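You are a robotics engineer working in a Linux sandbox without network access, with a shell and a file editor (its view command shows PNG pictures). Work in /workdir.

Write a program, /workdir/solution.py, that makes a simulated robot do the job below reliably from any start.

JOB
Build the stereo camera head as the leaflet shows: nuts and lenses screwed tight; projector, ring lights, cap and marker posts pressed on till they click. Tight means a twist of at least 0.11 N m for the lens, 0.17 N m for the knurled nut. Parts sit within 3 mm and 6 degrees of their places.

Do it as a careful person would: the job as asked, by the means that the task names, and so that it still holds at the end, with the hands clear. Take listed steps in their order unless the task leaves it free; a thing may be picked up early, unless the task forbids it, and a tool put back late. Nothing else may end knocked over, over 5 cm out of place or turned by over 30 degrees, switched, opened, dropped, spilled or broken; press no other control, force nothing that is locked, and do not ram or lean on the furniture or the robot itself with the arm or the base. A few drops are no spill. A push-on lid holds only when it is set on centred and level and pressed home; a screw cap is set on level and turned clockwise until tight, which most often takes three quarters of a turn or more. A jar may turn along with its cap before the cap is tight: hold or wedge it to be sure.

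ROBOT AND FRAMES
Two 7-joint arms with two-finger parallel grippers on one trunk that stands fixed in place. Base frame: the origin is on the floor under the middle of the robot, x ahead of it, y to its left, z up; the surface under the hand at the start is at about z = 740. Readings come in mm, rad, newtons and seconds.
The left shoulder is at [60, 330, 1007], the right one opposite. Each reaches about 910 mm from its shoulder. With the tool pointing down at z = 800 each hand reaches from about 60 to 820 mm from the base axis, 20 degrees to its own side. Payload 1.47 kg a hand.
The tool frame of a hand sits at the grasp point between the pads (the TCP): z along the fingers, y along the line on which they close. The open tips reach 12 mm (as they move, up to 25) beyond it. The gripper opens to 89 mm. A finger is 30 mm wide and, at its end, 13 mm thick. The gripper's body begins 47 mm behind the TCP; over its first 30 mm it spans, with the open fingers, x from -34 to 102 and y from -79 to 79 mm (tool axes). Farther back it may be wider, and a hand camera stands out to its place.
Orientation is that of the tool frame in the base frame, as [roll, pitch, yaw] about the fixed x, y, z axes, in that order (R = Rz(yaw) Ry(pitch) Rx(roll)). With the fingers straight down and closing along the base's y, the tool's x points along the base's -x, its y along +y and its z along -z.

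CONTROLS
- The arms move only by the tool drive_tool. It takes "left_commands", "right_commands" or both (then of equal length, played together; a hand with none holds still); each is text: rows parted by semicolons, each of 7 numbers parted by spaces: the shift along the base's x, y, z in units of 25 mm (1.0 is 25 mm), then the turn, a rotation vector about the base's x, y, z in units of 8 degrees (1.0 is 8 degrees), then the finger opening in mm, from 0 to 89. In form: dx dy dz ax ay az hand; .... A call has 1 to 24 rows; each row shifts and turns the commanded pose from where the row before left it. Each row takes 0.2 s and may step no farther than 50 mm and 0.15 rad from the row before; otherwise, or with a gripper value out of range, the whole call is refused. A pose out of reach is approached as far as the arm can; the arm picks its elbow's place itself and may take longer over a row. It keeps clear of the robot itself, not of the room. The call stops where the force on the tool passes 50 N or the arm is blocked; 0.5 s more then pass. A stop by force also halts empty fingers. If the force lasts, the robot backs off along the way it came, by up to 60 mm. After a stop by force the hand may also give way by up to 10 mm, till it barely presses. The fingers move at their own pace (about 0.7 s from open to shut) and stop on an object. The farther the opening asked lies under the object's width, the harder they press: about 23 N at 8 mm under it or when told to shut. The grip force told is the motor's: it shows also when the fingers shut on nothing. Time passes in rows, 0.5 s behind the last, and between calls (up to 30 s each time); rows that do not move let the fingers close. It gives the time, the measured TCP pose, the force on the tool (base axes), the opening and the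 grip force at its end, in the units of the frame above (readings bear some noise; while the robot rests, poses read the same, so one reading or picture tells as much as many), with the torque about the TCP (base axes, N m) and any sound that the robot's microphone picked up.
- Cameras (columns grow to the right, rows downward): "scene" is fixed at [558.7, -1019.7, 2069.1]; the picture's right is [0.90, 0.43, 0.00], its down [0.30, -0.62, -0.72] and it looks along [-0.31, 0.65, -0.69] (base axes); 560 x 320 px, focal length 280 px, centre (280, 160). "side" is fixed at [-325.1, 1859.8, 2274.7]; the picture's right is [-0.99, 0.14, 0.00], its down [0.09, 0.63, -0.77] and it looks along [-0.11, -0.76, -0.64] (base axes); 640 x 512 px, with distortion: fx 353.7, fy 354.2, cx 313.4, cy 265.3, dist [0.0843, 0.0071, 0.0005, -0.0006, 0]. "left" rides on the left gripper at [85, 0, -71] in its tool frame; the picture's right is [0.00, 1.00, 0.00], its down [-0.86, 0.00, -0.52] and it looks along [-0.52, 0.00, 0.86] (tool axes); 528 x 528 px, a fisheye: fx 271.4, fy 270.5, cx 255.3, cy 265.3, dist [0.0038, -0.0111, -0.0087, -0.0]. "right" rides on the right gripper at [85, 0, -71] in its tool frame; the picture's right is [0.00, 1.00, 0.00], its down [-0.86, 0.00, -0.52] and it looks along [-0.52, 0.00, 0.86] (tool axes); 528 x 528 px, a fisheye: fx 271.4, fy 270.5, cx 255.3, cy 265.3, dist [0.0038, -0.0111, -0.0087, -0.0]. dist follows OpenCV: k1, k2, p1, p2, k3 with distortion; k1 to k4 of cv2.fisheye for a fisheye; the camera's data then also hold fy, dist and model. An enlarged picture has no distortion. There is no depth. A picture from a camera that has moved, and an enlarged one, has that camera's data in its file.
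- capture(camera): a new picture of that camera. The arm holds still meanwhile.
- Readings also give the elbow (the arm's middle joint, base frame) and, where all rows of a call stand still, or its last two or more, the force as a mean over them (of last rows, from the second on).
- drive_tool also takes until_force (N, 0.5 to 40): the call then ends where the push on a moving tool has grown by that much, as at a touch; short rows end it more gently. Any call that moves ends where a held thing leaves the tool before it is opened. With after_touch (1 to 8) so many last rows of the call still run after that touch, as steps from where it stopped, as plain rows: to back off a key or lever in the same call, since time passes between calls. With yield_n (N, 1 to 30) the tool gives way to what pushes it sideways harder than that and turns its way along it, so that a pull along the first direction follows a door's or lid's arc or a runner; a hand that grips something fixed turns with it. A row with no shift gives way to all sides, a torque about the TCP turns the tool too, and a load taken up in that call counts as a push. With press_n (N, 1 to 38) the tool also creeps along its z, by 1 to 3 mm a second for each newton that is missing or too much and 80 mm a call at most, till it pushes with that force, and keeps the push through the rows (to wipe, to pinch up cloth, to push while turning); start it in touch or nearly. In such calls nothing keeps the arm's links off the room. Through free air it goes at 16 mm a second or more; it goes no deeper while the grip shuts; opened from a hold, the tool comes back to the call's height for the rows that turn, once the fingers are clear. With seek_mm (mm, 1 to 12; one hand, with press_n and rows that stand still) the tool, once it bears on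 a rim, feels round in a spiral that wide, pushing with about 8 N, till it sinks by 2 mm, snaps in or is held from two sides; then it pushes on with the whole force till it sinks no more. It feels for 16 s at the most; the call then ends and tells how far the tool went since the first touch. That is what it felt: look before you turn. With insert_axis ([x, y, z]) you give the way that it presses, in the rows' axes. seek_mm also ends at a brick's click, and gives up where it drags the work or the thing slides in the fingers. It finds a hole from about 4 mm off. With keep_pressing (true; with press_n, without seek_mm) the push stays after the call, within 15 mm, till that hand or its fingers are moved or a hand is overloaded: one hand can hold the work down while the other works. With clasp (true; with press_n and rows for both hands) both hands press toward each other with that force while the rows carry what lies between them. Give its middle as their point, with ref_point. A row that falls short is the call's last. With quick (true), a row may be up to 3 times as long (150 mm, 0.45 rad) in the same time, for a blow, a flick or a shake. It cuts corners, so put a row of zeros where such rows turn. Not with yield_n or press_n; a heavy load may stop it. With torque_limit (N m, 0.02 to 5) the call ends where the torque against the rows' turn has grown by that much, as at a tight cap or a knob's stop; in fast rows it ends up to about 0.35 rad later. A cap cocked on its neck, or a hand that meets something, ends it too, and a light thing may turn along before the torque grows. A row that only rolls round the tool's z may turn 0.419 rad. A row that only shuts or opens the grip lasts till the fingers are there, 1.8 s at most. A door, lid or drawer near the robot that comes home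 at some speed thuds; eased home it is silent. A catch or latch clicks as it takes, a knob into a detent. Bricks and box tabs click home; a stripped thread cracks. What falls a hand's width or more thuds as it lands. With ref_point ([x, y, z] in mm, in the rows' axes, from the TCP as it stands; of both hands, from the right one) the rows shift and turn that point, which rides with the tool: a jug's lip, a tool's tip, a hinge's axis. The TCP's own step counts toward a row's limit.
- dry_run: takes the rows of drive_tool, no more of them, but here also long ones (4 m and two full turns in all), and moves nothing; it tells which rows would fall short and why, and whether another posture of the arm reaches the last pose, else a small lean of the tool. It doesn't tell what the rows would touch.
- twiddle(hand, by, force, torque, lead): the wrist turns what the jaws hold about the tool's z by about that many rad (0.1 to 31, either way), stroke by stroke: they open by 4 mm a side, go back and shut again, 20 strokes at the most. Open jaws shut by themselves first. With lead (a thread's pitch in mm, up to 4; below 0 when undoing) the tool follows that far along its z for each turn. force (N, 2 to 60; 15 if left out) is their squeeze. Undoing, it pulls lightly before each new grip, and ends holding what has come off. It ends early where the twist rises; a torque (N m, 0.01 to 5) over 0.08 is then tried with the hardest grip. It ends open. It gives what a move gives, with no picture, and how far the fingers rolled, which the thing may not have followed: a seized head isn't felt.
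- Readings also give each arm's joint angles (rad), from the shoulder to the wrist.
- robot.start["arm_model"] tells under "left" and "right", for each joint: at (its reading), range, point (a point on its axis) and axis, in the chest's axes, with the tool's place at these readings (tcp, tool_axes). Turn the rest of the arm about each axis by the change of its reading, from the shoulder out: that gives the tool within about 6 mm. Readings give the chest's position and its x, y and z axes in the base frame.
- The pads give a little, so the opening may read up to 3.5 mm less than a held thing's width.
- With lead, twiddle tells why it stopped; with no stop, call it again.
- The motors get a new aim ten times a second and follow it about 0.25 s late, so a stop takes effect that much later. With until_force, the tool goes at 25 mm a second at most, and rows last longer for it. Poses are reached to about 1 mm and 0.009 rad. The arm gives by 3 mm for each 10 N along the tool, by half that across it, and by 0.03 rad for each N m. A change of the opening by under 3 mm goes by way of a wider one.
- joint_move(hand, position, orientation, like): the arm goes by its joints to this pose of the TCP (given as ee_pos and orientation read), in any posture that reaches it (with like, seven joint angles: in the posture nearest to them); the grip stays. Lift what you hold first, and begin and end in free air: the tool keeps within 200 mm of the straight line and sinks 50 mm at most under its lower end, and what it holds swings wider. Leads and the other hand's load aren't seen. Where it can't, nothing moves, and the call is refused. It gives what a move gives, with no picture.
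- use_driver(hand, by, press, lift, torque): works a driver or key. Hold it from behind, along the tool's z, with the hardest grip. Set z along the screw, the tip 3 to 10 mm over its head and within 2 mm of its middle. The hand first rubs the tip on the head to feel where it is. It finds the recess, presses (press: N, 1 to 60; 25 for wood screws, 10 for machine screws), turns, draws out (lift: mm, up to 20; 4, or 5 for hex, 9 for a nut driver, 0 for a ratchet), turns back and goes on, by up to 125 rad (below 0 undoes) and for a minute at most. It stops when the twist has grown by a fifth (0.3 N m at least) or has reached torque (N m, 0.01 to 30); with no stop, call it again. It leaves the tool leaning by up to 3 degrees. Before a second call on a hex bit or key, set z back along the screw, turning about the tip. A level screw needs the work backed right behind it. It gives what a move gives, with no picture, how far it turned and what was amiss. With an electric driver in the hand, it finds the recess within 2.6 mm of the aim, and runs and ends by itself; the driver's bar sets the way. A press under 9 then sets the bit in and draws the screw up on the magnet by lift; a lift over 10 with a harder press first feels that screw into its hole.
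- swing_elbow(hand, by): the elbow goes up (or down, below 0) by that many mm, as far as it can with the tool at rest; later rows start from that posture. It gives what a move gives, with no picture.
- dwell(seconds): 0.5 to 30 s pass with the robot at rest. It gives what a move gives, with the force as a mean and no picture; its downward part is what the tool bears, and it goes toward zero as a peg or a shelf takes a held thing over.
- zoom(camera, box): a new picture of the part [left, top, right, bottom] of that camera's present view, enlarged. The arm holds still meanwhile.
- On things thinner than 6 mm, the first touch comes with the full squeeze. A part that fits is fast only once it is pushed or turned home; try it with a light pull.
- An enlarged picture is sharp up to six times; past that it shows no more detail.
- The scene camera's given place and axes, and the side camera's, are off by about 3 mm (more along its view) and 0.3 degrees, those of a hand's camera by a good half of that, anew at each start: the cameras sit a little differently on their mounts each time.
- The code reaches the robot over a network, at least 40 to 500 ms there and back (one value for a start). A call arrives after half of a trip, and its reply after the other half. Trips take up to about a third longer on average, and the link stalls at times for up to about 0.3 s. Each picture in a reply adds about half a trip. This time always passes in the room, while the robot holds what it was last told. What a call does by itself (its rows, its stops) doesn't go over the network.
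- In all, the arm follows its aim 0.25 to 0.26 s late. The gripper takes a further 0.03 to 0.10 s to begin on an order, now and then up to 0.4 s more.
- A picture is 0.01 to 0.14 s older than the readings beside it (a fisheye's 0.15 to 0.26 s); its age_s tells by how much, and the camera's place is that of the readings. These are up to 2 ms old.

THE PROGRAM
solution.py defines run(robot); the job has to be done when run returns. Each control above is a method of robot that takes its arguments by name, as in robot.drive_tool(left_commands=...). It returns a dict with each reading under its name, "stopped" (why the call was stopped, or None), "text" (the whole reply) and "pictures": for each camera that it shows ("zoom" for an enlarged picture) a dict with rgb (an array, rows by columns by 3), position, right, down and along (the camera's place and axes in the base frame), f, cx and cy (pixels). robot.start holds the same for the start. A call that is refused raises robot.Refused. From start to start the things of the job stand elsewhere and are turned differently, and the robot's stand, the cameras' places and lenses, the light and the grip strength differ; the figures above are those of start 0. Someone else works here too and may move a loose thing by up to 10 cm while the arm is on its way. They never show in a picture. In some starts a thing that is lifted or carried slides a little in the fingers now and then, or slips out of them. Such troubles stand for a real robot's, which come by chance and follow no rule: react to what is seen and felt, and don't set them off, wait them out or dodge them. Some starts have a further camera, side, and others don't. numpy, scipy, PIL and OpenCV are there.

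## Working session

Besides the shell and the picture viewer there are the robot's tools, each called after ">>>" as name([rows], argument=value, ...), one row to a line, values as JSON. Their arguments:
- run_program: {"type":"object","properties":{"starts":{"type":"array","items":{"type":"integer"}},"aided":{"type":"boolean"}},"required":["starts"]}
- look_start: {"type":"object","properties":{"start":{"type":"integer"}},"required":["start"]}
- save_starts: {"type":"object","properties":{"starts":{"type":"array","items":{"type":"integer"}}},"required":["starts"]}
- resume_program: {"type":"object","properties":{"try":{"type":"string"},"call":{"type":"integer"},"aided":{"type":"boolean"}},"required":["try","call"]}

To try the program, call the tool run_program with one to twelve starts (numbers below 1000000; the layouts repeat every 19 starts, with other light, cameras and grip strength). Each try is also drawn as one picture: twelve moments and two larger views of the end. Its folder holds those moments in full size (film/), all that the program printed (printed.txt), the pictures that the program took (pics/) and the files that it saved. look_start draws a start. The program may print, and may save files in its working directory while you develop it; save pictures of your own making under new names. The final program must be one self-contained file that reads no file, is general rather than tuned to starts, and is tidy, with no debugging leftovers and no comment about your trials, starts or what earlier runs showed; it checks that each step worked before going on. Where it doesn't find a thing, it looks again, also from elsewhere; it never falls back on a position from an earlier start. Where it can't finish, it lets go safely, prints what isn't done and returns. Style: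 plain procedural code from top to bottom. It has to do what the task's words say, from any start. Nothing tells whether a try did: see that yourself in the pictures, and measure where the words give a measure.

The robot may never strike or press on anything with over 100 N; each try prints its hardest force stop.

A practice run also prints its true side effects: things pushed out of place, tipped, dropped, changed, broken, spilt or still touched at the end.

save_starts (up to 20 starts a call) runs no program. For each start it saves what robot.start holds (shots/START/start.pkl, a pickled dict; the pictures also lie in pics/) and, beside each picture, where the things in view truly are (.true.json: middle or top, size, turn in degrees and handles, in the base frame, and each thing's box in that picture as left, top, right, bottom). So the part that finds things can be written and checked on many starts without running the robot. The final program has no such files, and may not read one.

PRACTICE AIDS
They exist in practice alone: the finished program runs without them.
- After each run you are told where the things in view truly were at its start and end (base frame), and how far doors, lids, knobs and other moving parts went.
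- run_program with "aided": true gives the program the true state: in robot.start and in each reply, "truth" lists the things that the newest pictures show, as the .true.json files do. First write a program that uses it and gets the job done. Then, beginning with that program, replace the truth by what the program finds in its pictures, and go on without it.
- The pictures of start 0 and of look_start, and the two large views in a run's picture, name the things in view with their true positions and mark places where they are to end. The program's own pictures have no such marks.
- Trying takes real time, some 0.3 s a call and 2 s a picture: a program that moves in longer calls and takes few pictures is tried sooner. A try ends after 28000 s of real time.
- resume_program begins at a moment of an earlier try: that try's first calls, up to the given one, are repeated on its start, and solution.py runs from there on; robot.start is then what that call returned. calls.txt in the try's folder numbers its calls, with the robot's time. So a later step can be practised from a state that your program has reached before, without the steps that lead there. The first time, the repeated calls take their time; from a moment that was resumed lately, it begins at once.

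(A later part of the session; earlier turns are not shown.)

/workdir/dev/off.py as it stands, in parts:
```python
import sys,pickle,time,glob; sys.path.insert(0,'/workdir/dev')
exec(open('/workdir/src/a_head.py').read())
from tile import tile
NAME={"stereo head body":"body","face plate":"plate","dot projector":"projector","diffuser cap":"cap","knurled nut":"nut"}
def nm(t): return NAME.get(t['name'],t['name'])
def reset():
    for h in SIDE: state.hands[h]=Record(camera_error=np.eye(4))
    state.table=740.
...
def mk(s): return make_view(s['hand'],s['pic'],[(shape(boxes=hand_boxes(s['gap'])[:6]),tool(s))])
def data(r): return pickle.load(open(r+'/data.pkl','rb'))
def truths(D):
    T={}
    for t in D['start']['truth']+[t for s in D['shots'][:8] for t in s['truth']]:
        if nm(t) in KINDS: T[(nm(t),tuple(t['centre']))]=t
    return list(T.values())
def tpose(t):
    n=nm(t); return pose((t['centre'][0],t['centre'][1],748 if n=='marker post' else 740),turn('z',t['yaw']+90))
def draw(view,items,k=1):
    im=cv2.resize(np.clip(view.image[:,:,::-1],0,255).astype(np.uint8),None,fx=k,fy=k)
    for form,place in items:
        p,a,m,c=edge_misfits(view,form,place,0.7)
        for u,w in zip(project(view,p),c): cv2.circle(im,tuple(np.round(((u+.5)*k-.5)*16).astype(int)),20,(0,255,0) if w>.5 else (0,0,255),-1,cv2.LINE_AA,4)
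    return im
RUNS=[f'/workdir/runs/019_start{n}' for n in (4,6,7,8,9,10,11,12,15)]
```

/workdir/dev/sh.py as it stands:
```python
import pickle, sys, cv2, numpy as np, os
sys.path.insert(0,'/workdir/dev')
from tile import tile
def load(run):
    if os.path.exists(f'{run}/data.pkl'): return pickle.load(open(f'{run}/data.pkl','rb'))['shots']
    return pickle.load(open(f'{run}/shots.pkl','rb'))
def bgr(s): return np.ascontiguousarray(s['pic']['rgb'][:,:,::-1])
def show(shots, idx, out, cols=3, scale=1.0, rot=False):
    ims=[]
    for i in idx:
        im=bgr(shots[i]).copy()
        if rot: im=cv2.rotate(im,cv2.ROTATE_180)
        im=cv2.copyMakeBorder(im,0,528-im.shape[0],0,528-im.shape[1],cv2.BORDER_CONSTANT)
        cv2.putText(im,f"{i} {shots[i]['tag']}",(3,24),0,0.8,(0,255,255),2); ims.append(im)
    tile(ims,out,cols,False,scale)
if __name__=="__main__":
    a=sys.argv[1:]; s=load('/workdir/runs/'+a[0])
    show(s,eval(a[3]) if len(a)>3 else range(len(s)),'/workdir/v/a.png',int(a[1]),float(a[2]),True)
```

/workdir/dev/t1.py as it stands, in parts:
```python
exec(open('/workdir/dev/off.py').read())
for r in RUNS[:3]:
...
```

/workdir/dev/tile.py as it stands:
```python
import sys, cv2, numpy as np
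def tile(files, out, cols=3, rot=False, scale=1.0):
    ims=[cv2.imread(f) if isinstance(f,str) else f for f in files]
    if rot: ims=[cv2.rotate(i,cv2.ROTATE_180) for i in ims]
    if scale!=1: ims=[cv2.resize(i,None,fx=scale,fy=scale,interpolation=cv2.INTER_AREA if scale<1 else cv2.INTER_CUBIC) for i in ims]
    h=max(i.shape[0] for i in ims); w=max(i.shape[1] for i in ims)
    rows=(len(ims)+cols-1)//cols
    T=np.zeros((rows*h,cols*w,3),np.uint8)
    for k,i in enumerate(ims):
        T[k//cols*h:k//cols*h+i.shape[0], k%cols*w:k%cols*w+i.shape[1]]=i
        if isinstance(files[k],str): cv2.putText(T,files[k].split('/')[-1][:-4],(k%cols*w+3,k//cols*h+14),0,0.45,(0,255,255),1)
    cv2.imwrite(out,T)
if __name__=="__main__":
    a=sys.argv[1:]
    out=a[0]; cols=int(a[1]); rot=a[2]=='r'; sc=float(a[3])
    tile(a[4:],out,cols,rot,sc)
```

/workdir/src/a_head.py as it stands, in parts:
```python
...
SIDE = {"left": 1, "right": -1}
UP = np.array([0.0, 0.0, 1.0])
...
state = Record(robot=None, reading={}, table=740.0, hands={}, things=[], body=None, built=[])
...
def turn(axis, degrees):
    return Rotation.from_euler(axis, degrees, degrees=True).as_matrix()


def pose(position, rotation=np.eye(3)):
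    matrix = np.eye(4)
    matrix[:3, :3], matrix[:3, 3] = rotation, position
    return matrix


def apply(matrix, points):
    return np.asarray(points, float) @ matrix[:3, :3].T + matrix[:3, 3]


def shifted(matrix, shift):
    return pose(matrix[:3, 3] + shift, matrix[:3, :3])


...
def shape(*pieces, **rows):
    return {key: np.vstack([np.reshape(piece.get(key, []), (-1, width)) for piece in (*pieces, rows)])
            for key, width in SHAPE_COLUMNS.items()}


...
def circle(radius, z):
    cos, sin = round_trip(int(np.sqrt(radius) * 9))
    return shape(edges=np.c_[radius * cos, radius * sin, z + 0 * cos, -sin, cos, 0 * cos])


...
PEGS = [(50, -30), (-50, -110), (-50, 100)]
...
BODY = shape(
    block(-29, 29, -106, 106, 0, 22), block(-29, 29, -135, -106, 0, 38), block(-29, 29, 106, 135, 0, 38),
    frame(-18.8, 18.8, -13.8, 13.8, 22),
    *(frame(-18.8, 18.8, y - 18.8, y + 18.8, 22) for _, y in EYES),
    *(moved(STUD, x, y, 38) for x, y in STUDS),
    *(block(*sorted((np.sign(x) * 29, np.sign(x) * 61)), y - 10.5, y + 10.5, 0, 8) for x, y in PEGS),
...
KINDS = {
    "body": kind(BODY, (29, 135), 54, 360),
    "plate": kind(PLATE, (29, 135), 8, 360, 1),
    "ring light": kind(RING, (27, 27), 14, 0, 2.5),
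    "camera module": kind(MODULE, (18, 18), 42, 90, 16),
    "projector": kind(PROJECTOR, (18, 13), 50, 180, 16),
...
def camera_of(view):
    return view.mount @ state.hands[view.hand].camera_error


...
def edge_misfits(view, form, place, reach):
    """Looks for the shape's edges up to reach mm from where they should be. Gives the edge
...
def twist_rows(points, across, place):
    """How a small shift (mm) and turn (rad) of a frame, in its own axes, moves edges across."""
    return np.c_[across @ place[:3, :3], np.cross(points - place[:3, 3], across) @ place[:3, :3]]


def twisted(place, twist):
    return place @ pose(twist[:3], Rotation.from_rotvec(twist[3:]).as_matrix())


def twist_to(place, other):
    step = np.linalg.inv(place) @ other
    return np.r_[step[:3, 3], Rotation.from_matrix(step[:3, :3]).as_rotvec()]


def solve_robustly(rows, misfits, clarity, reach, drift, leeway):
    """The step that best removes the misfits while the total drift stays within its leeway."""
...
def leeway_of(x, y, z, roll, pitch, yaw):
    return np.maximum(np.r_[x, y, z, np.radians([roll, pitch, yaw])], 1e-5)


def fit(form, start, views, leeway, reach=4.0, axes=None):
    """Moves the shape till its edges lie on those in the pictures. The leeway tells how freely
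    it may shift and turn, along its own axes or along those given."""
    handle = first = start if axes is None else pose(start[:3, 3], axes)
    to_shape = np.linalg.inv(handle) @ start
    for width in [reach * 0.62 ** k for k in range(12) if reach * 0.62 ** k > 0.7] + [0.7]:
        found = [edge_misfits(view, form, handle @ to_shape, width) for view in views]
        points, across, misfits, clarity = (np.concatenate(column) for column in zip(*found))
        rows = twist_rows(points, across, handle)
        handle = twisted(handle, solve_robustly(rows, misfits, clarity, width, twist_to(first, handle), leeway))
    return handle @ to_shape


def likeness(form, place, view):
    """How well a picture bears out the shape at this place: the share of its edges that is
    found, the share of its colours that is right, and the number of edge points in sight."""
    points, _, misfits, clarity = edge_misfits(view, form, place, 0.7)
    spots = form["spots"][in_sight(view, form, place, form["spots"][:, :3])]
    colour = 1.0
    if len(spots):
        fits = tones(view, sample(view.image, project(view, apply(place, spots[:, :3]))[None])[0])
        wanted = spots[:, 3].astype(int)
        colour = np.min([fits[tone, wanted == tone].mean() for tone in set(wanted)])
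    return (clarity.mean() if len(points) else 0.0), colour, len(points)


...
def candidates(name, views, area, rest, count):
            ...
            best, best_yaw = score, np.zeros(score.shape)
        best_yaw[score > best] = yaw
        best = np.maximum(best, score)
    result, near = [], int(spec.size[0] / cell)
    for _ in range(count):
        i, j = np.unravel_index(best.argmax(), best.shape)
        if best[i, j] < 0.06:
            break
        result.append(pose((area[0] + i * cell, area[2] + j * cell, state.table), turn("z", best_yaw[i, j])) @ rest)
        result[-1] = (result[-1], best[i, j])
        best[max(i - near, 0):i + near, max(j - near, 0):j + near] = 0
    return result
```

View /workdir/v/a.png

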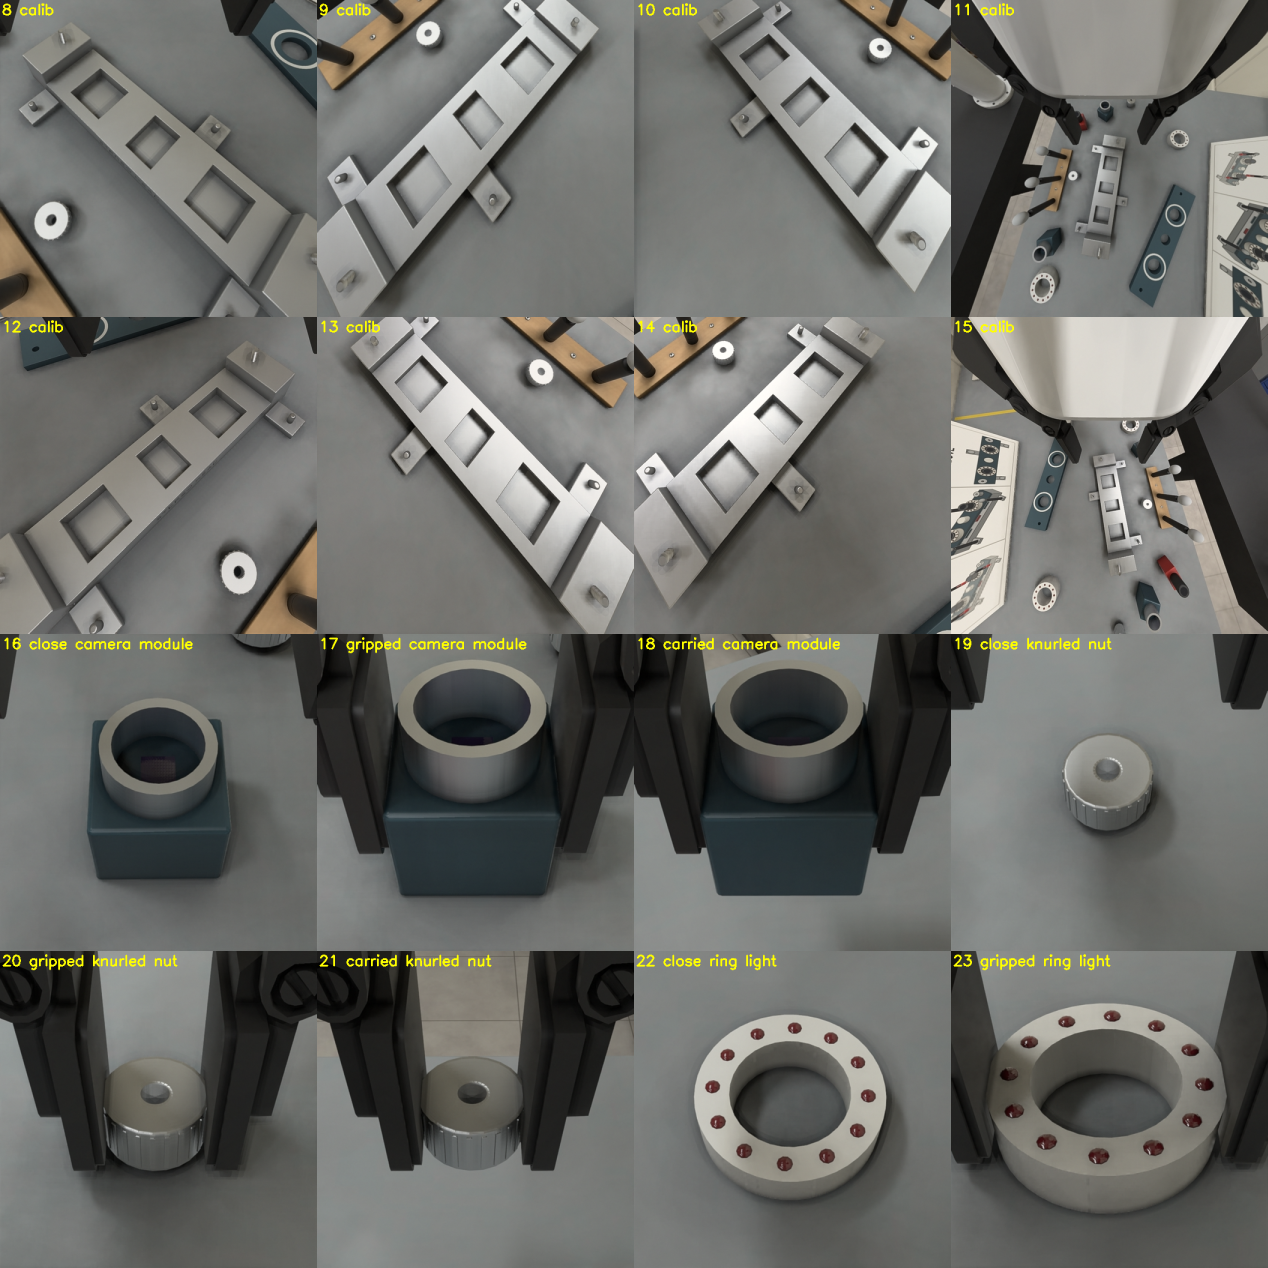

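```bash
cd /workdir && python3 - <<'E'
s=open('src/a_head.py').read()
old=s[s.index("        result.append(pose((area[0] + i * cell"):s.index("        best[max(i - near")]
new='''        found = pose((area[0] + i * cell, area[2] + j * cell, state.table), turn("z", best_yaw[i, j]))
        result.append((found @ rest, best[i, j]))
'''
s=s.replace(old,new)
s=s.replace('''def fit(form, start, views''','''def narrowing(reach):
    return [reach * 0.62 ** k for k in range(12) if reach * 0.62 ** k > 0.7] + [0.7]


def fit(form, start, views''').replace("for width in [reach * 0.62 ** k for k in range(12) if reach * 0.62 ** k > 0.7] + [0.7]:","for width in narrowing(reach):")
s=s.replace('''def likeness(''','''def fit_cameras(views, start):
    """Finds the body's pose together with the way each hand camera really sits on its mount."""
    body, hands = start, list(SIDE)
    leeway = np.r_[leeway_of(10, 10, 3, 0.05, 0.05, 5), np.tile(leeway_of(2, 2, 2, 0.3, 0.3, 0.3), 2)]
    for width in narrowing(6.0) + [0.7]:
        columns = []
        for view in views:
            points, across, misfits, clarity = edge_misfits(view, BODY, body, width)
            own = -twist_rows(points, across, camera_of(view))
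            rows = np.hstack([twist_rows(points, across, body)] + [own * (hand == view.hand) for hand in hands])
            columns.append((rows, misfits, clarity))
        drift = np.concatenate([twist_to(start, body)]
                               + [twist_to(np.eye(4), state.hands[hand].camera_error) for hand in hands])
        step = solve_robustly(*map(np.concatenate, zip(*columns)), width, drift, leeway).reshape(3, 6)
        body = twisted(body, step[0])
        for hand, twist in zip(hands, step[1:]):
            state.hands[hand].camera_error = twisted(state.hands[hand].camera_error, twist)
    return body


def likeness(''')
open('src/a_head.py','w').write(s)
E
cat > dev/t2.py <<'E'
exec(open('/workdir/dev/off.py').read())
np.set_printoptions(precision=2,suppress=True,linewidth=200)
for r in RUNS:
    D=data(r); V=[mk(s) for s in D['shots'][:16]]; T=truths(D)
    tb=tpose([t for t in T if nm(t)=='body'][0])
    for sel in ([8,9,10,11,12,13,14,15],[8,9,10,12,13,14],list(range(8))+[8,9,10,12,13,14],list(range(8))+[9,10,13,14]):
        reset(); t0=time.time()
        b=fit_cameras([V[i] for i in sel],shifted(tb,(1.5,-2,0)))
        e=twist_to(tb,b); 
        ce=[twist_to(np.eye(4),state.hands[h].camera_error) for h in SIDE]
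        print(r[-3:],len(sel),'body',e[:3],np.degrees(e[3:]),'L',ce[0][:3],np.degrees(ce[0][3:]),'R',ce[1][:3],np.degrees(ce[1][3:]),round(time.time()-t0,1))
    print('   rms',[ (lambda p,a,m,c:(round(float(np.sqrt((c*m*m).sum()/c.sum())),2),round(float(c.mean()),2)))(*edge_misfits(V[i],BODY,b,0.7)) for i in (8,9,10,12,13,14)])
E
python3 dev/t2.py
```

```text
rt4 8 body [ 0.51 -0.04 -0.39] [-0.    0.02 -0.49] L [ 1.84 -0.71 -0.2 ] [ 0.18 -0.25  0.36] R [ 3.18 -2.    0.01] [-0.15 -0.56  0.39] 0.7
rt4 6 body [ 0.36 -0.26  0.69] [-0.   -0.01 -0.63] L [ 1.15  0.01 -0.89] [ 0.23 -0.16  0.55] R [ 1.54 -1.51 -1.08] [-0.2  -0.32  0.57] 0.7
rt4 14 body [0.56 0.08 0.78] [-0.03  0.03 -0.11] L [ 0.7  -0.62 -1.41] [0.03 0.11 0.11] R [ 2.33 -1.43 -1.12] [-0.1  -0.25  0.15] 1.2
rt4 12 body [0.7  0.12 1.03] [-0.06 -0.   -0.09] L [ 0.67 -0.61 -1.75] [0.01 0.12 0.08] R [ 1.98 -3.11 -1.61] [-0.36 -0.2   0.13] 0.9
   rms [(0.32, 0.94), (0.3, 0.95), (0.29, 0.95), (0.41, 0.62), (0.26, 0.95), (0.41, 0.67)]
rt6 8 body [0.07 0.22 1.95] [0.02 0.01 0.14] L [ 0.51  0.65 -7.44] [-0.2   0.06 -0.21] R [-0.15 -1.77 -0.86] [-0.31  0.19 -0.17] 0.8
rt6 6 body [ 0.09  0.12 -0.72] [0.02 0.   0.24] L [ 0.23 -0.62 -4.87] [-0.17  0.17 -0.28] R [-0.71 -3.39  1.05] [-0.39  0.34 -0.18] 0.7
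rt6 14 body [ 0.03  0.54 -0.25] [ 0.04 -0.01  0.02] L [-1.18 -0.22 -5.55] [-0.06  0.35  0.09] R [ 0.01 -1.75  2.09] [ 0.02  0.07 -0.12] 1.2
rt6 12 body [ 0.13  0.57 -0.18] [ 0.05 -0.03  0.01] L [-1.1  -0.65 -5.46] [-0.11  0.34  0.07] R [ 0.03 -1.89  1.92] [-0.01  0.06 -0.1 ] 1.0
   rms [(0.39, 0.63), (0.35, 0.64), (0.33, 0.95), (0.27, 0.89), (0.28, 0.95), (0.3, 0.92)]
rt7 8 body [-0.36  0.14 -0.5 ] [-0.04 -0.01  0.39] L [ 1.17 -0.78  0.33] [ 0.09 -0.1  -0.32] R [0.21 1.72 0.1 ] [ 0.19 -0.13 -0.37] 0.9
rt7 6 body [-0.26  0.31  0.06] [-0.04 -0.    0.57] L [ 0.81 -0.95 -0.34] [-0.03  0.02 -0.47] R [-0.62  2.24 -0.06] [ 0.31  0.08 -0.43] 0.7
rt7 14 body [-0.3  -0.27 -0.39] [-0.05  0.02  0.1 ] L [ 0.15 -1.29 -0.29] [ 0.01 -0.04  0.02] R [-0.37  1.18 -0.24] [ 0.   -0.12 -0.02] 1.2
rt7 12 body [-0.44 -0.24 -1.09] [-0.07  0.    0.1 ] L [ 1.24 -0.85  0.92] [ 0.15 -0.16 -0.06] R [-0.05  1.46  0.02] [ 0.05 -0.16 -0.08] 1.0
   rms [(0.43, 0.84), (0.32, 0.94), (0.31, 0.91), (0.41, 0.54), (0.29, 0.96), (0.33, 0.95)]
rt8 8 body [ 1.43 -0.6   0.6 ] [ 0.06 -0.03 -0.64] L [1.7  0.18 2.47] [-0.02 -0.59  0.5 ] R [ 2.45  1.83 -3.18] [ 0.12 -0.47  0.42] 0.9
rt8 6 body [ 0.78 -0.5  -0.22] [ 0.01 -0.02 -0.55] L [-0.84 -0.45  3.46] [-0.15 -0.09  0.69] R [ 0.78 -0.42 -3.55] [-0.28 -0.23  0.4 ] 0.5
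rt8 14 body [ 0.79 -0.41 -0.7 ] [ 0.03 -0.01 -0.12] L [-0.7   0.83  4.47] [0.21 0.   0.38] R [ 0.71  0.18 -2.46] [-0.03 -0.02 -0.01] 0.9
rt8 12 body [ 1.11 -0.79 -0.09] [-0.06 -0.05 -0.17] L [0.38 1.55 3.82] [ 0.27 -0.12  0.25] R [ 0.56 -1.14 -3.45] [-0.24 -0.06  0.05] 0.7
   rms [(0.5, 0.22), (0.33, 0.92), (0.32, 0.88), (0.53, 0.49), (0.4, 0.72), (0.32, 0.91)]
rt9 8 body [ 0.41 -0.67  1.14] [-0.06 -0.    0.02] L [ 1.03 -0.23 -1.4 ] [-0.32 -0.07 -0.15] R [-0.55 -1.62 -2.98] [-0.53 -0.2   0.03] 0.7
rt9 6 body [ 0.42 -1.2  -0.14] [-0.05  0.03 -0.1 ] L [ 0.01 -0.85 -0.18] [-0.24  0.06  0.06] R [-0.24 -3.78 -2.98] [-0.96 -0.26  0.16] 0.6
rt9 14 body [ 0.51 -1.25 -0.22] [-0.08 -0.05  0.  ] L [-0.04  0.15  0.37] [0.04 0.1  0.05] R [-0.47 -0.57 -0.96] [-0.03 -0.3  -0.05] 0.9
rt9 12 body [ 0.82 -1.16  0.04] [-0.06 -0.05  0.01] L [ 0.12 -0.58  0.06] [-0.08  0.1  -0.01] R [-0.06 -1.84 -1.64] [-0.24 -0.34 -0.05] 0.9
   rms [(0.46, 0.78), (0.38, 0.89), (0.31, 0.91), (0.46, 0.42), (0.33, 0.62), (0.34, 0.94)]
t10 8 body [0.74 0.54 0.39] [ 0.03  0.   -0.5 ] L [ 2.01  4.04 -0.01] [ 0.11 -0.46  0.5 ] R [ 2.02 -0.32 -2.93] [ 0.06 -0.44  0.5 ] 0.7
t10 6 body [ 0.68 -0.4  -1.23] [ 0.02  0.03 -0.9 ] L [-0.63  2.41  1.44] [ 0.11 -0.14  1.1 ] R [ 0.47 -0.86 -1.07] [ 0.03 -0.31  0.99] 0.7
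t10 14 body [ 0.87  0.82 -2.04] [ 0.01 -0.04 -0.09] L [1.2  2.   1.49] [-0.15 -0.17  0.18] R [ 0.65 -2.1  -2.5 ] [-0.14 -0.01  0.31] 1.2
t10 12 body [ 0.69  0.45 -1.88] [-0.01 -0.04 -0.07] L [1.57 3.65 1.44] [ 0.08 -0.21  0.13] R [ 0.39 -2.16 -2.03] [-0.13  0.02  0.29] 1.0
   rms [(0.5, 0.39), (0.39, 0.88), (0.32, 0.91), (0.39, 0.85), (0.28, 0.95), (0.34, 0.73)]
t11 8 body [ 0.44  0.63 -0.7 ] [-0.01 -0.01  0.09] L [ 0.82  0.47 -0.57] [ 0.02 -0.02 -0.29] R [-1.42 -0.06 -0.04] [0.05 0.07 0.01] 0.8
t11 6 body [ 0.42  0.65 -0.73] [-0.01 -0.    0.05] L [ 0.88  0.4  -0.52] [ 0.01 -0.04 -0.27] R [-0.84 -0.42  0.01] [-0.02 -0.06  0.  ] 0.7
t11 14 body [ 0.34  0.61 -0.93] [-0.02 -0.02 -0.02] L [ 0.44 -0.04 -0.25] [-0.04 -0.   -0.12] R [-1.47 -0.85 -0.19] [-0.13  0.05  0.07] 1.2
t11 12 body [ 0.13  0.64 -0.76] [-0.01 -0.01 -0.03] L [ 0.29  0.42 -0.22] [ 0.01 -0.   -0.06] R [-1.95  0.54  0.08] [0.06 0.1  0.1 ] 0.9
   rms [(0.36, 0.87), (0.3, 0.96), (0.26, 0.94), (0.48, 0.71), (0.36, 0.92), (0.38, 0.83)]
t12 8 body [ 0.42  0.31 -1.77] [ 0.08 -0.08 -0.9 ] L [ 3.21 -0.61 -1.18] [ 0.15 -0.45  0.65] R [0.9  0.41 1.73] [ 0.44 -0.82  0.54] 0.9
t12 6 body [ 0.03  0.3  -0.78] [ 0.03 -0.04 -0.77] L [ 1.38  0.16 -1.54] [ 0.16 -0.08  0.76] R [1.42 1.1  1.17] [ 0.46 -0.86  0.34] 0.6
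t12 14 body [ 0.85  0.47 -1.35] [ 0.02 -0.05 -0.21] L [ 2.61 -0.72 -1.51] [ 0.09 -0.12  0.18] R [-1.58 -0.55 -0.27] [ 0.27 -0.03  0.15] 1.1
t12 12 body [ 0.83  0.45 -1.5 ] [ 0.01 -0.03 -0.17] L [ 2.53 -0.56 -1.44] [ 0.12 -0.11  0.16] R [-0.87 -1.48 -0.56] [ 0.1  -0.11  0.03] 0.7
   rms [(0.36, 0.91), (0.34, 0.97), (0.26, 0.93), (0.36, 0.37), (0.28, 0.96), (0.35, 0.79)]
t15 8 body [ 0.57 -0.3   0.17] [ 0.12 -0.   -0.58] L [ 1.23  2.69 -1.44] [ 0.05 -0.47  0.16] R [ 2.84  1.61 -0.38] [ 0.16 -0.47  0.23] 1.0
t15 6 body [-0.33 -0.32 -0.75] [-0.02  0.02 -0.46] L [-2.32  2.26  0.2 ] [-0.02  0.23  0.44] R [ 2.11 -1.49 -0.93] [-0.44 -0.42  0.11] 0.7
t15 14 body [ 0.28 -0.2  -1.04] [ 0.04 -0.02 -0.13] L [-0.64  2.03 -0.17] [-0.02  0.04 -0.01] R [ 0.47 -2.33 -0.46] [-0.39  0.02 -0.04] 1.2
t15 12 body [ 0.39 -0.32 -1.16] [-0.01 -0.03 -0.14] L [-0.54  2.   -0.27] [-0.03  0.03 -0.03] R [ 0.64 -3.06 -0.42] [-0.48 -0.   -0.04] 1.0
   rms [(0.44, 0.5), (0.31, 0.92), (0.33, 0.88), (0.47, 0.45), (0.3, 0.96), (0.3, 0.93)]
```

```bash
cd /workdir && cat > dev/t3.py <<'E'
exec(open('/workdir/dev/off.py').read())
np.set_printoptions(precision=2,suppress=True,linewidth=200)
def rms(v,f,b):
    p,a,m,c=edge_misfits(v,f,b,0.7); return round(float(np.sqrt((c*m*m).sum()/c.sum())),2),round(float(np.median(np.abs(m[c>.5]))),2),round(float(c.mean()),2)
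ims=[]
for r in RUNS[:4]:
    D=data(r); V=[mk(s) for s in D['shots'][:16]]; T=truths(D)
    tb=tpose([t for t in T if nm(t)=='body'][0]); reset()
    b=fit_cameras([V[i] for i in list(range(8))+[8,9,10,12,13,14]],tb)
    for i in (8,9,10,12,13,14):
        b1=fit(BODY,b,[V[i]],leeway_of(5,5,0.01,.01,.01,2),3); b2=fit(BODY,b,[V[i]],leeway_of(5,5,5,2,2,2),3)
        e=twist_to(tb,b1); e2=twist_to(tb,b2)
        print(r[-3:],i,rms(V[i],BODY,b),rms(V[i],BODY,b1),rms(V[i],BODY,b2),e[:2],round(np.degrees(e[5]),2),e2[:3],np.degrees(e2[3:]),D['shots'][i]['pic']['age_s'])
        if r==RUNS[2] and i in (8,9,13,14): ims.append(draw(V[i],[(BODY,b2)],1.5))
tile(ims,'/workdir/v/a.png',2)
E
python3 dev/t3.py
```

```text
rt4 8 (0.32, 0.17, 0.95) (0.31, 0.17, 0.95) (0.28, 0.14, 0.93) [0.64 0.14] -0.16 [0.53 0.14 0.82] [ 0.18  0.34 -0.06] 0.17
rt4 9 (0.32, 0.13, 0.96) (0.29, 0.12, 0.95) (0.28, 0.12, 0.96) [0.67 0.18] -0.11 [0.68 0.19 0.85] [-0.12 -0.01 -0.1 ] 0.186
rt4 10 (0.3, 0.15, 0.95) (0.28, 0.12, 0.95) (0.26, 0.12, 0.94) [ 0.67 -0.04] -0.09 [ 0.78 -0.04  0.9 ] [-0.13 -0.23 -0.11] 0.168
rt4 12 (0.37, 0.31, 0.9) (0.3, 0.2, 0.92) (0.28, 0.13, 0.92) [0.23 0.17] -0.19 [-0.02  0.27  1.32] [-0.09  0.32 -0.21] 0.201
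rt4 13 (0.26, 0.15, 0.94) (0.24, 0.12, 0.93) (0.21, 0.1, 0.93) [0.49 0.03] -0.12 [0.49 0.02 1.02] [ 0.14  0.06 -0.12] 0.204
rt4 14 (0.5, 0.45, 0.6) (0.32, 0.17, 0.94) (0.28, 0.14, 0.94) [-0.07 -1.54] -0.35 [ 0.05 -1.46  1.42] [ 0.3  -0.27 -0.34] 0.183
rt6 8 (0.36, 0.22, 0.69) (0.33, 0.21, 0.9) (0.28, 0.15, 0.91) [-0.06 -0.64] 0.03 [-0.19 -0.69  0.12] [0.5  0.19 0.16] 0.183
rt6 9 (0.35, 0.17, 0.65) (0.28, 0.14, 0.95) (0.29, 0.12, 0.95) [ 0.11 -0.79] -0.01 [ 0.02 -0.77 -0.13] [-0.07  0.22 -0.01] 0.179
rt6 10 (0.35, 0.18, 0.93) (0.32, 0.16, 0.94) (0.27, 0.14, 0.93) [0.  0.3] -0.0 [ 0.08  0.31 -0.13] [-0.36 -0.19  0.  ] 0.188
rt6 12 (0.27, 0.15, 0.9) (0.28, 0.14, 0.91) (0.26, 0.12, 0.9) [0.03 0.59] -0.01 [-0.07  0.6  -0.21] [ 0.02  0.31 -0.03] 0.2
rt6 13 (0.28, 0.17, 0.96) (0.27, 0.13, 0.97) (0.24, 0.11, 0.95) [0.06 0.74] 0.04 [ 0.01  0.78 -0.78] [0.11 0.05 0.03] 0.183
rt6 14 (0.31, 0.17, 0.93) (0.3, 0.13, 0.93) (0.29, 0.14, 0.95) [-0.02  0.72] 0.04 [ 0.07  0.71 -0.51] [ 0.37 -0.26  0.05] 0.209
rt7 8 (0.32, 0.19, 0.91) (0.29, 0.16, 0.92) (0.27, 0.15, 0.91) [-0.49 -0.19] 0.16 [-0.56 -0.23 -0.21] [0.07 0.1  0.19] 0.182
rt7 9 (0.25, 0.12, 0.92) (0.25, 0.12, 0.93) (0.26, 0.11, 0.94) [-0.32 -0.26] 0.09 [-0.35 -0.23 -0.21] [-0.11  0.1   0.09] 0.196
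rt7 10 (0.39, 0.3, 0.73) (0.33, 0.16, 0.92) (0.25, 0.12, 0.92) [-0.54  0.77] 0.07 [-0.51  0.76  0.05] [-0.36 -0.01  0.09] 0.186
rt7 12 (0.45, 0.36, 0.76) (0.31, 0.18, 0.93) (0.28, 0.13, 0.91) [ 0.5 -0.4] 0.04 [ 0.3  -0.33 -0.05] [-0.05  0.29  0.04] 0.233
rt7 13 (0.27, 0.14, 0.94) (0.26, 0.11, 0.96) (0.23, 0.1, 0.95) [-0.23 -0.44] 0.09 [-0.23 -0.42 -0.71] [-0.1   0.01  0.09] 0.226
rt7 14 (0.34, 0.21, 0.96) (0.3, 0.13, 0.95) (0.29, 0.14, 0.95) [-0.11 -0.09] 0.1 [-0.08 -0.08 -0.59] [ 0.05 -0.07  0.1 ] 0.233
rt8 8 (0.47, 0.41, 0.39) (0.3, 0.18, 0.86) (0.28, 0.19, 0.86) [2.61 0.12] -0.12 [ 2.69  0.15 -1.06] [ 0.07  0.19 -0.08] 0.159
rt8 9 (0.41, 0.34, 0.83) (0.3, 0.15, 0.9) (0.29, 0.14, 0.92) [ 1.32 -0.64] -0.26 [ 1.52 -0.66 -0.85] [-0.52 -0.43 -0.26] 0.155
rt8 10 (0.35, 0.18, 0.88) (0.32, 0.17, 0.88) (0.32, 0.17, 0.89) [ 0.78 -0.53] -0.21 [ 0.98 -0.55 -0.77] [ 0.1  -0.6  -0.28] 0.181
rt8 12 (0.33, 0.21, 0.88) (0.33, 0.18, 0.88) (0.33, 0.18, 0.88) [ 0.64 -0.37] -0.1 [ 0.56 -0.38 -0.64] [ 0.04  0.17 -0.11] 0.194
rt8 13 (0.28, 0.19, 0.91) (0.27, 0.14, 0.93) (0.28, 0.15, 0.94) [ 0.69 -0.22] -0.06 [ 0.82 -0.22 -1.01] [ 0.28 -0.3  -0.06] 0.196
rt8 14 (0.39, 0.35, 0.85) (0.31, 0.15, 0.92) (0.29, 0.15, 0.92) [ 0.29 -0.51] -0.08 [ 0.44 -0.49 -0.89] [ 0.15 -0.45 -0.06] 0.192
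```

View /workdir/v/a.png

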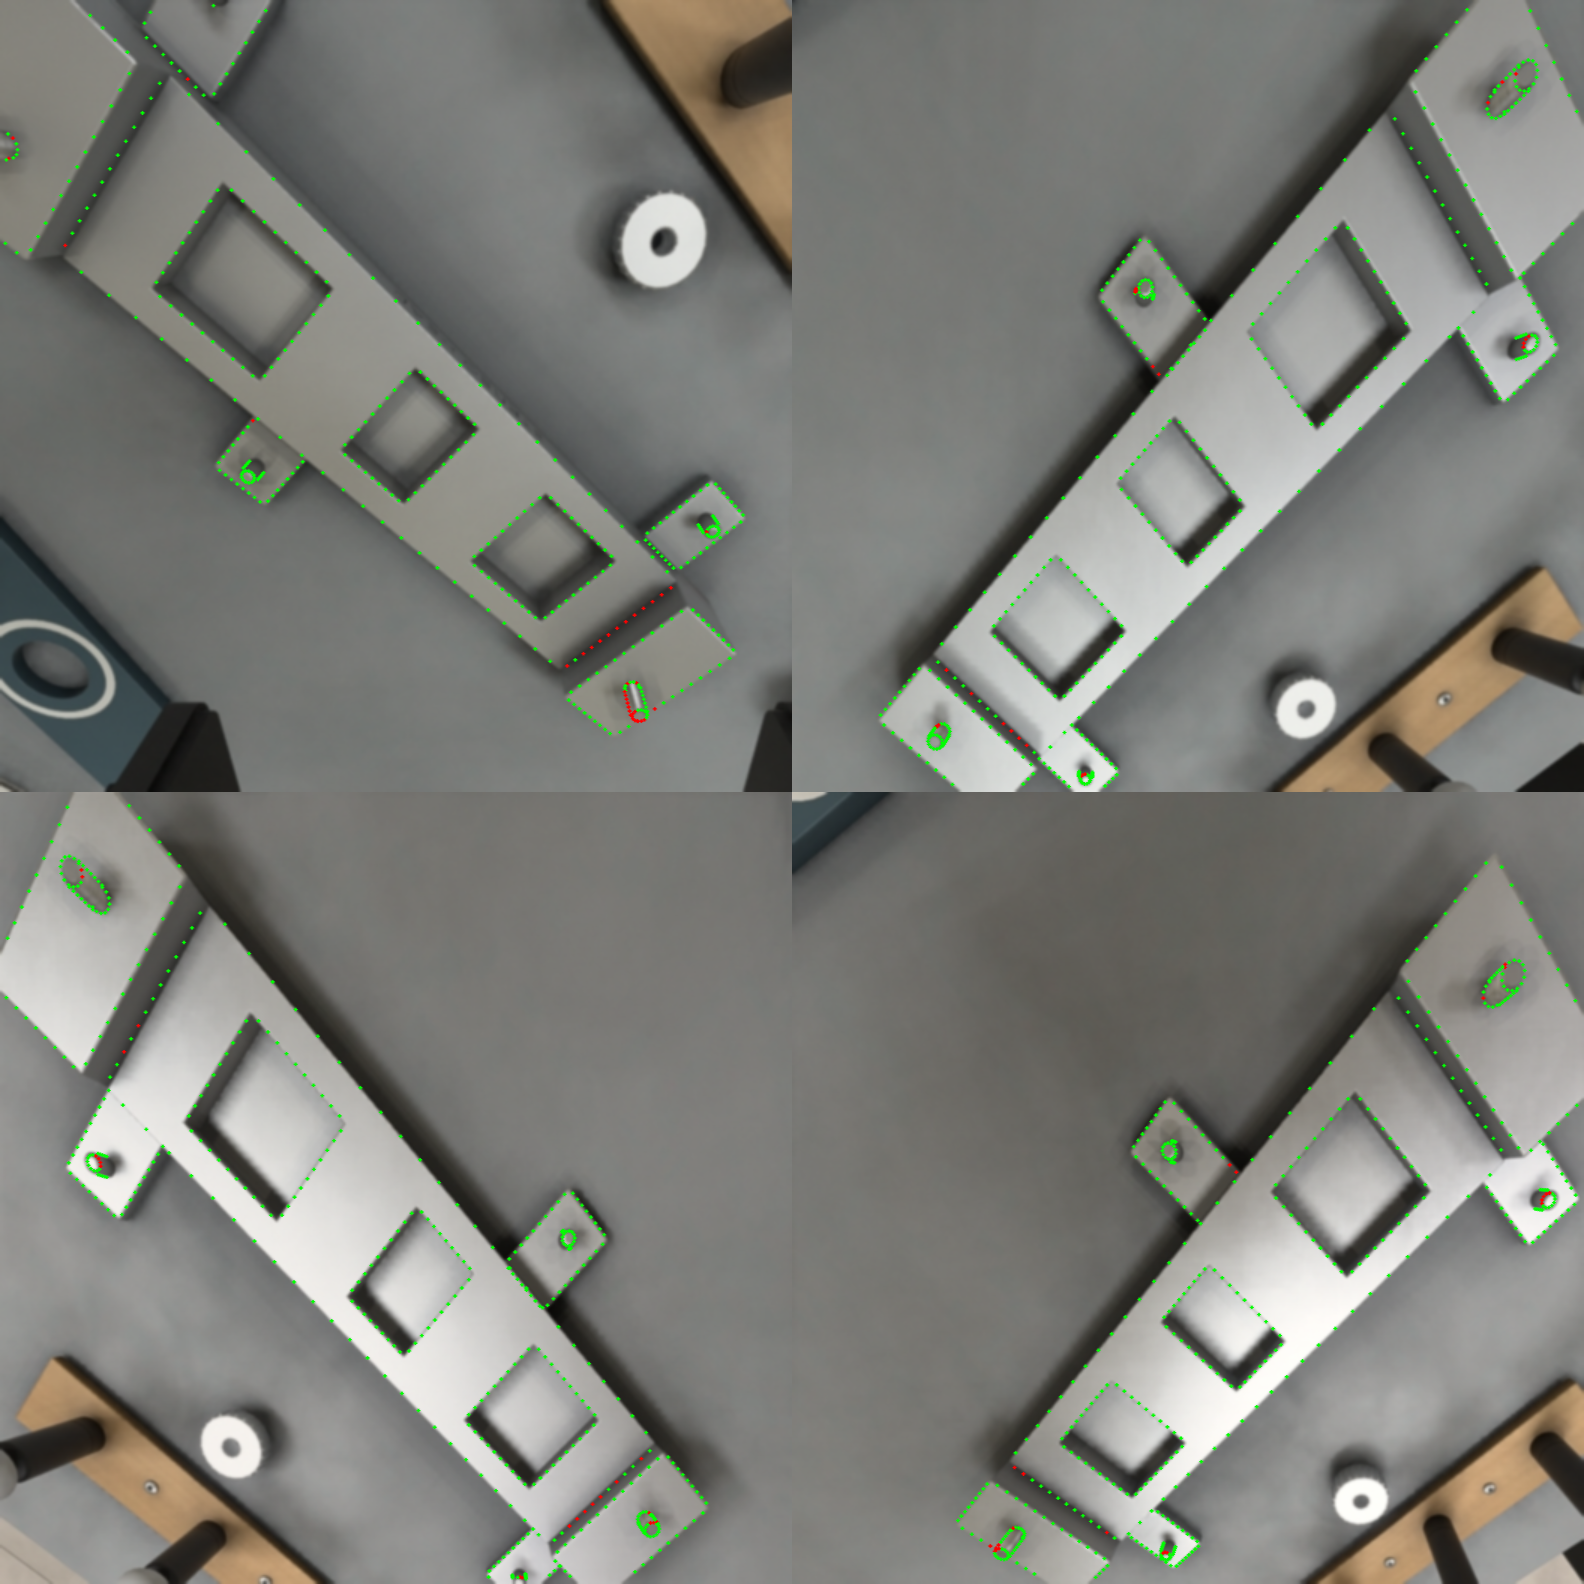

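```bash
cd /workdir && cat > dev/t4.py <<'E'
exec(open('/workdir/dev/off.py').read())
import json,os
np.set_printoptions(precision=0,suppress=True,linewidth=200)
L={}
for n in range(19):
    T={}
    for f in glob.glob(f'/workdir/shots/{n}/**/*.true.json',recursive=True):
        d=json.load(open(f)); d=d if isinstance(d,list) else d.get('things',d.get('truth'))
        for t in d: T[(t['name'],tuple(t.get('centre',t.get('middle'))))]=t
    L[n]=list(T.values())
    b=[t for t in L[n] if nm(t)=='body'][0]; p=[t for t in L[n] if nm(t)=='plate'][0]; P=tpose(p)
    def slack(h,off,lean):
        q=apply(P,(0,off,20)); best=-1e9
        for s in (1,-1):
            w=q+247*(np.cos(np.radians(lean))*UP+s*np.sin(np.radians(lean))*P[:3,1])
            best=max(best,76+np.sqrt(645**2-(w[2]-1007)**2)-np.hypot(w[0]-60,w[1]-330*SIDE[h]))
        return best
    o=[max(slack(h,s*off,lean) for h in SIDE for s in (1,-1)) for off,lean in ((0,0),(0,10),(0,15),(0,25),(30,0),(30,10),(60,0),(110,0),(110,10))]
    print(n,'body',b['centre'][:2],b['yaw'],'plate',p['centre'][:2],p['yaw'],np.array(o),sum(nm(t) in KINDS for t in L[n]),[(t['name'],np.array(t['centre'])-[*b['centre'][:2],740]) for t in L[n] if nm(t) not in KINDS and np.hypot(t['centre'][0]-b['centre'][0],t['centre'][1]-b['centre'][1])<480])
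pickle.dump(L,open('/workdir/dev/layouts.pkl','wb'))
E
python3 dev/t4.py; python3 dev/sh.py 019_start7 4 0.7 '[1,0,3,2,5,4,7,6]'
```

```text
0 body [595.0, -10.0] -90.0 plate [738.0, 13.0] -90.0 [-27. -10.  -3.  10. -15.   0.  -4.  12.  23.] 15 []
1 body [545.0, -10.0] -90.0 plate [696.0, -49.0] -95.0 [26. 45. 54. 69. 40. 58. 53. 72. 85.] 15 []
2 body [495.0, -110.0] -90.0 plate [617.0, -70.0] 92.0 [106. 122. 128. 139. 117. 131. 127. 140. 149.] 15 []
3 body [595.0, 40.0] -90.0 plate [736.0, 71.0] -78.0 [-3. 19. 30. 48. 13. 34. 28. 51. 68.] 15 []
4 body [445.0, 90.0] -90.0 plate [561.0, 89.0] -89.0 [165. 183. 191. 203. 178. 194. 189. 205. 215.] 15 [('leaflet', array([382., -44., 133.]))]
5 body [495.0, 90.0] -90.0 plate [622.0, 176.0] -96.0 [138. 144. 145. 145. 142. 146. 145. 146. 145.] 15 []
6 body [495.0, -10.0] -90.0 plate [668.0, 57.0] -95.0 [55. 67. 73. 81. 64. 75. 72. 82. 88.] 15 []
7 body [495.0, 90.0] -90.0 plate [662.0, -9.0] 69.0 [ 39.  71.  86. 113.  61.  92.  83. 118. 145.] 15 []
8 body [545.0, 40.0] -90.0 plate [737.0, -101.0] -96.0 [ 6. 23. 31. 43. 18. 34. 29. 45. 56.] 15 []
9 body [545.0, 40.0] -90.0 plate [706.0, 97.0] -115.0 [34. 37. 37. 35. 36. 37. 37. 38. 72.] 15 []
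10 body [445.0, -10.0] -90.0 plate [558.0, 62.0] -89.0 [155. 175. 184. 198. 170. 187. 182. 200. 212.] 15 [('leaflet', array([357., -51., 133.]))]
11 body [495.0, 40.0] -90.0 plate [669.0, 28.0] -87.0 [ 41.  61.  70.  85.  55.  74.  69.  88. 102.] 15 []
12 body [545.0, 40.0] -90.0 plate [735.0, -6.0] 101.0 [-28.  -8.   4.  25. -15.   9.   2.  28.  49.] 15 []
13 body [545.0, 40.0] -90.0 plate [679.0, 55.0] 101.0 [ 44.  67.  78.  97.  60.  83.  76. 100. 118.] 15 []
14 body [545.0, -10.0] -90.0 plate [725.0, -26.0] -87.0 [-10.   4.  11.  21.   0.  13.  10.  23.  33.] 15 []
15 body [545.0, 40.0] -90.0 plate [688.0, 76.0] -96.0 [44. 54. 58. 64. 51. 60. 58. 65. 69.] 15 []
16 body [595.0, -10.0] -90.0 plate [729.0, -76.0] -91.0 [ 5. 20. 27. 37. 16. 29. 25. 39. 47.] 15 []
17 body [595.0, 40.0] -90.0 plate [761.0, -13.0] 89.0 [-48. -31. -23. -10. -36. -20. -25.  -8.   4.] 15 []
18 body [495.0, -110.0] -90.0 plate [637.0, -107.0] -87.0 [102. 114. 119. 126. 111. 121. 118. 127. 132.] 15 []
```

View /workdir/v/a.png

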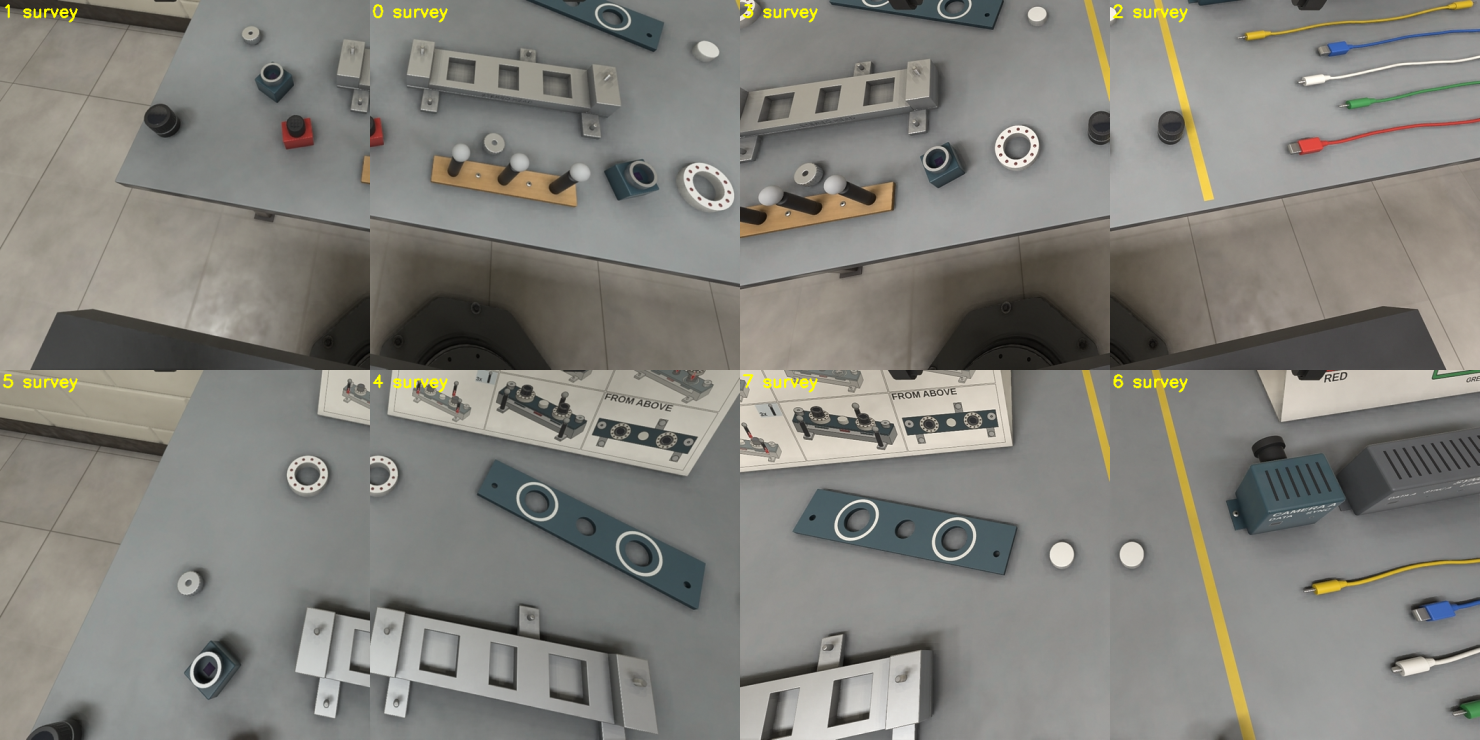

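```bash
cd /workdir && cat > dev/t5.py <<'E'
exec(open('/workdir/dev/off.py').read())
L=pickle.load(open('/workdir/dev/layouts.pkl','rb'))
ims=[]
for n in range(19):
    k=0.33
    im=np.full((int(640*k),int(1050*k),3),255,np.uint8)
    def px(p): return (int((525-p[1])*k*16),int((870-p[0])*k*16))
    for t in L[n]:
        name=nm(t)
        if name not in KINDS:
            cv2.circle(im,px(t['centre']),40,(200,0,200),-1,cv2.LINE_AA,4); continue
        P=tpose(t); sx,sy=KINDS[name].size
        col={'plate':(120,90,0),'body':(130,130,130),'ring light':(0,160,255),'camera module':(160,120,0),'projector':(0,0,220),'lens':(0,0,0),'marker post':(255,0,0),'cap':(0,200,0),'nut':(150,150,200)}[name]
        if KINDS[name].symmetry: cv2.fillPoly(im,[np.array([px(q) for q in apply(P,[(sx,sy,0),(-sx,sy,0),(-sx,-sy,0),(sx,-sy,0)])])],col,cv2.LINE_AA,4)
        else: cv2.circle(im,px(P[:2,3]),int(sx*k*16),col,-1,cv2.LINE_AA,4)
        if name=='body':
            for x,y in PEGS: cv2.circle(im,px(apply(P,(x,y,0))),int(11*k*16),col,-1,cv2.LINE_AA,4)
    for s in (1,-1): cv2.circle(im,px((60,330*s)),int(721*k*16),(0,180,180),1,cv2.LINE_AA,4)
    cv2.putText(im,str(n),(3,16),0,0.6,(0,0,0),2); cv2.rectangle(im,(0,0),im.shape[1::-1],(0,0,0))
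    ims.append(im)
tile(ims,'/workdir/v/a.png',4)
E
python3 dev/t5.py; grep -h -i "plate" runs/019_start*/printed.txt | head -8; grep -h "lift\|shut" runs/01[0-3]_start0/printed.txt | cut -c1-200 | head -12
```

```text
146 shut l [682.3  47.6 818.2] F[-0.1, -0.7, 0.2] T[0.0, -0.02, -0.02] gap 0.2/18.5 J7 -1.148 
179 shut l [727.7  17.9 773.1] F[-2.9, 0.0, 6.8] T[0.11, 0.09, 0.04] gap 0.0/17.0 J7 -1.237 
180 lift l [727.1  18.4 789.1] F[0.2, 0.4, 0.3] T[0.04, 0.02, -0.01] gap 0.0/18.0 J7 -1.236 {'stopped': 'stopped in row 3 (left hand): the held thing left the tool; the commanded pose is now the measu
132 shut l [738.4  29.4 767.7] F[0.2, 0.2, -0.1] T[0.02, 0.03, 0.0] gap 58.0/23.1 J7 -1.56 
158 shut l [694.7  53.5 763.4] F[0.6, 0.2, -0.5] T[-0.06, 0.01, 0.01] gap 58.0/22.5 J7 -1.332 
160 lift l [695.1  54.3 830.6] F[-0.2, -0.5, -1.5] T[0.0, -0.03, 0.0] gap 58.0/22.8 J7 -1.312 
133 shut l [738.3  29.7 766.4] F[-0.6, 2.0, 2.3] T[0.05, 0.17, 0.02] gap 57.7/23.2 J7 -1.562 
152 shut l [694.8  51.9 762. ] F[-0.2, -0.7, 0.4] T[0.27, -0.04, 0.09] gap 58.0/23.2 J7 -1.33 
153 lift l [695.5  50.8 836.9] F[1.3, 0.6, -1.0] T[-0.03, 0.0, -0.04] gap 58.0/22.7 J7 -1.304 
180 shut l [609.9 293.4 770.1] F[-0.6, 0.1, -0.4] T[-0.02, 0.01, 0.01] gap 25.0/23.0 J7 -1.791 
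182 lift l [609.3 293.8 846.1] F[1.7, 0.0, -0.6] T[-0.01, -0.01, 0.0] gap 25.0/23.0 J7 -1.719 
```

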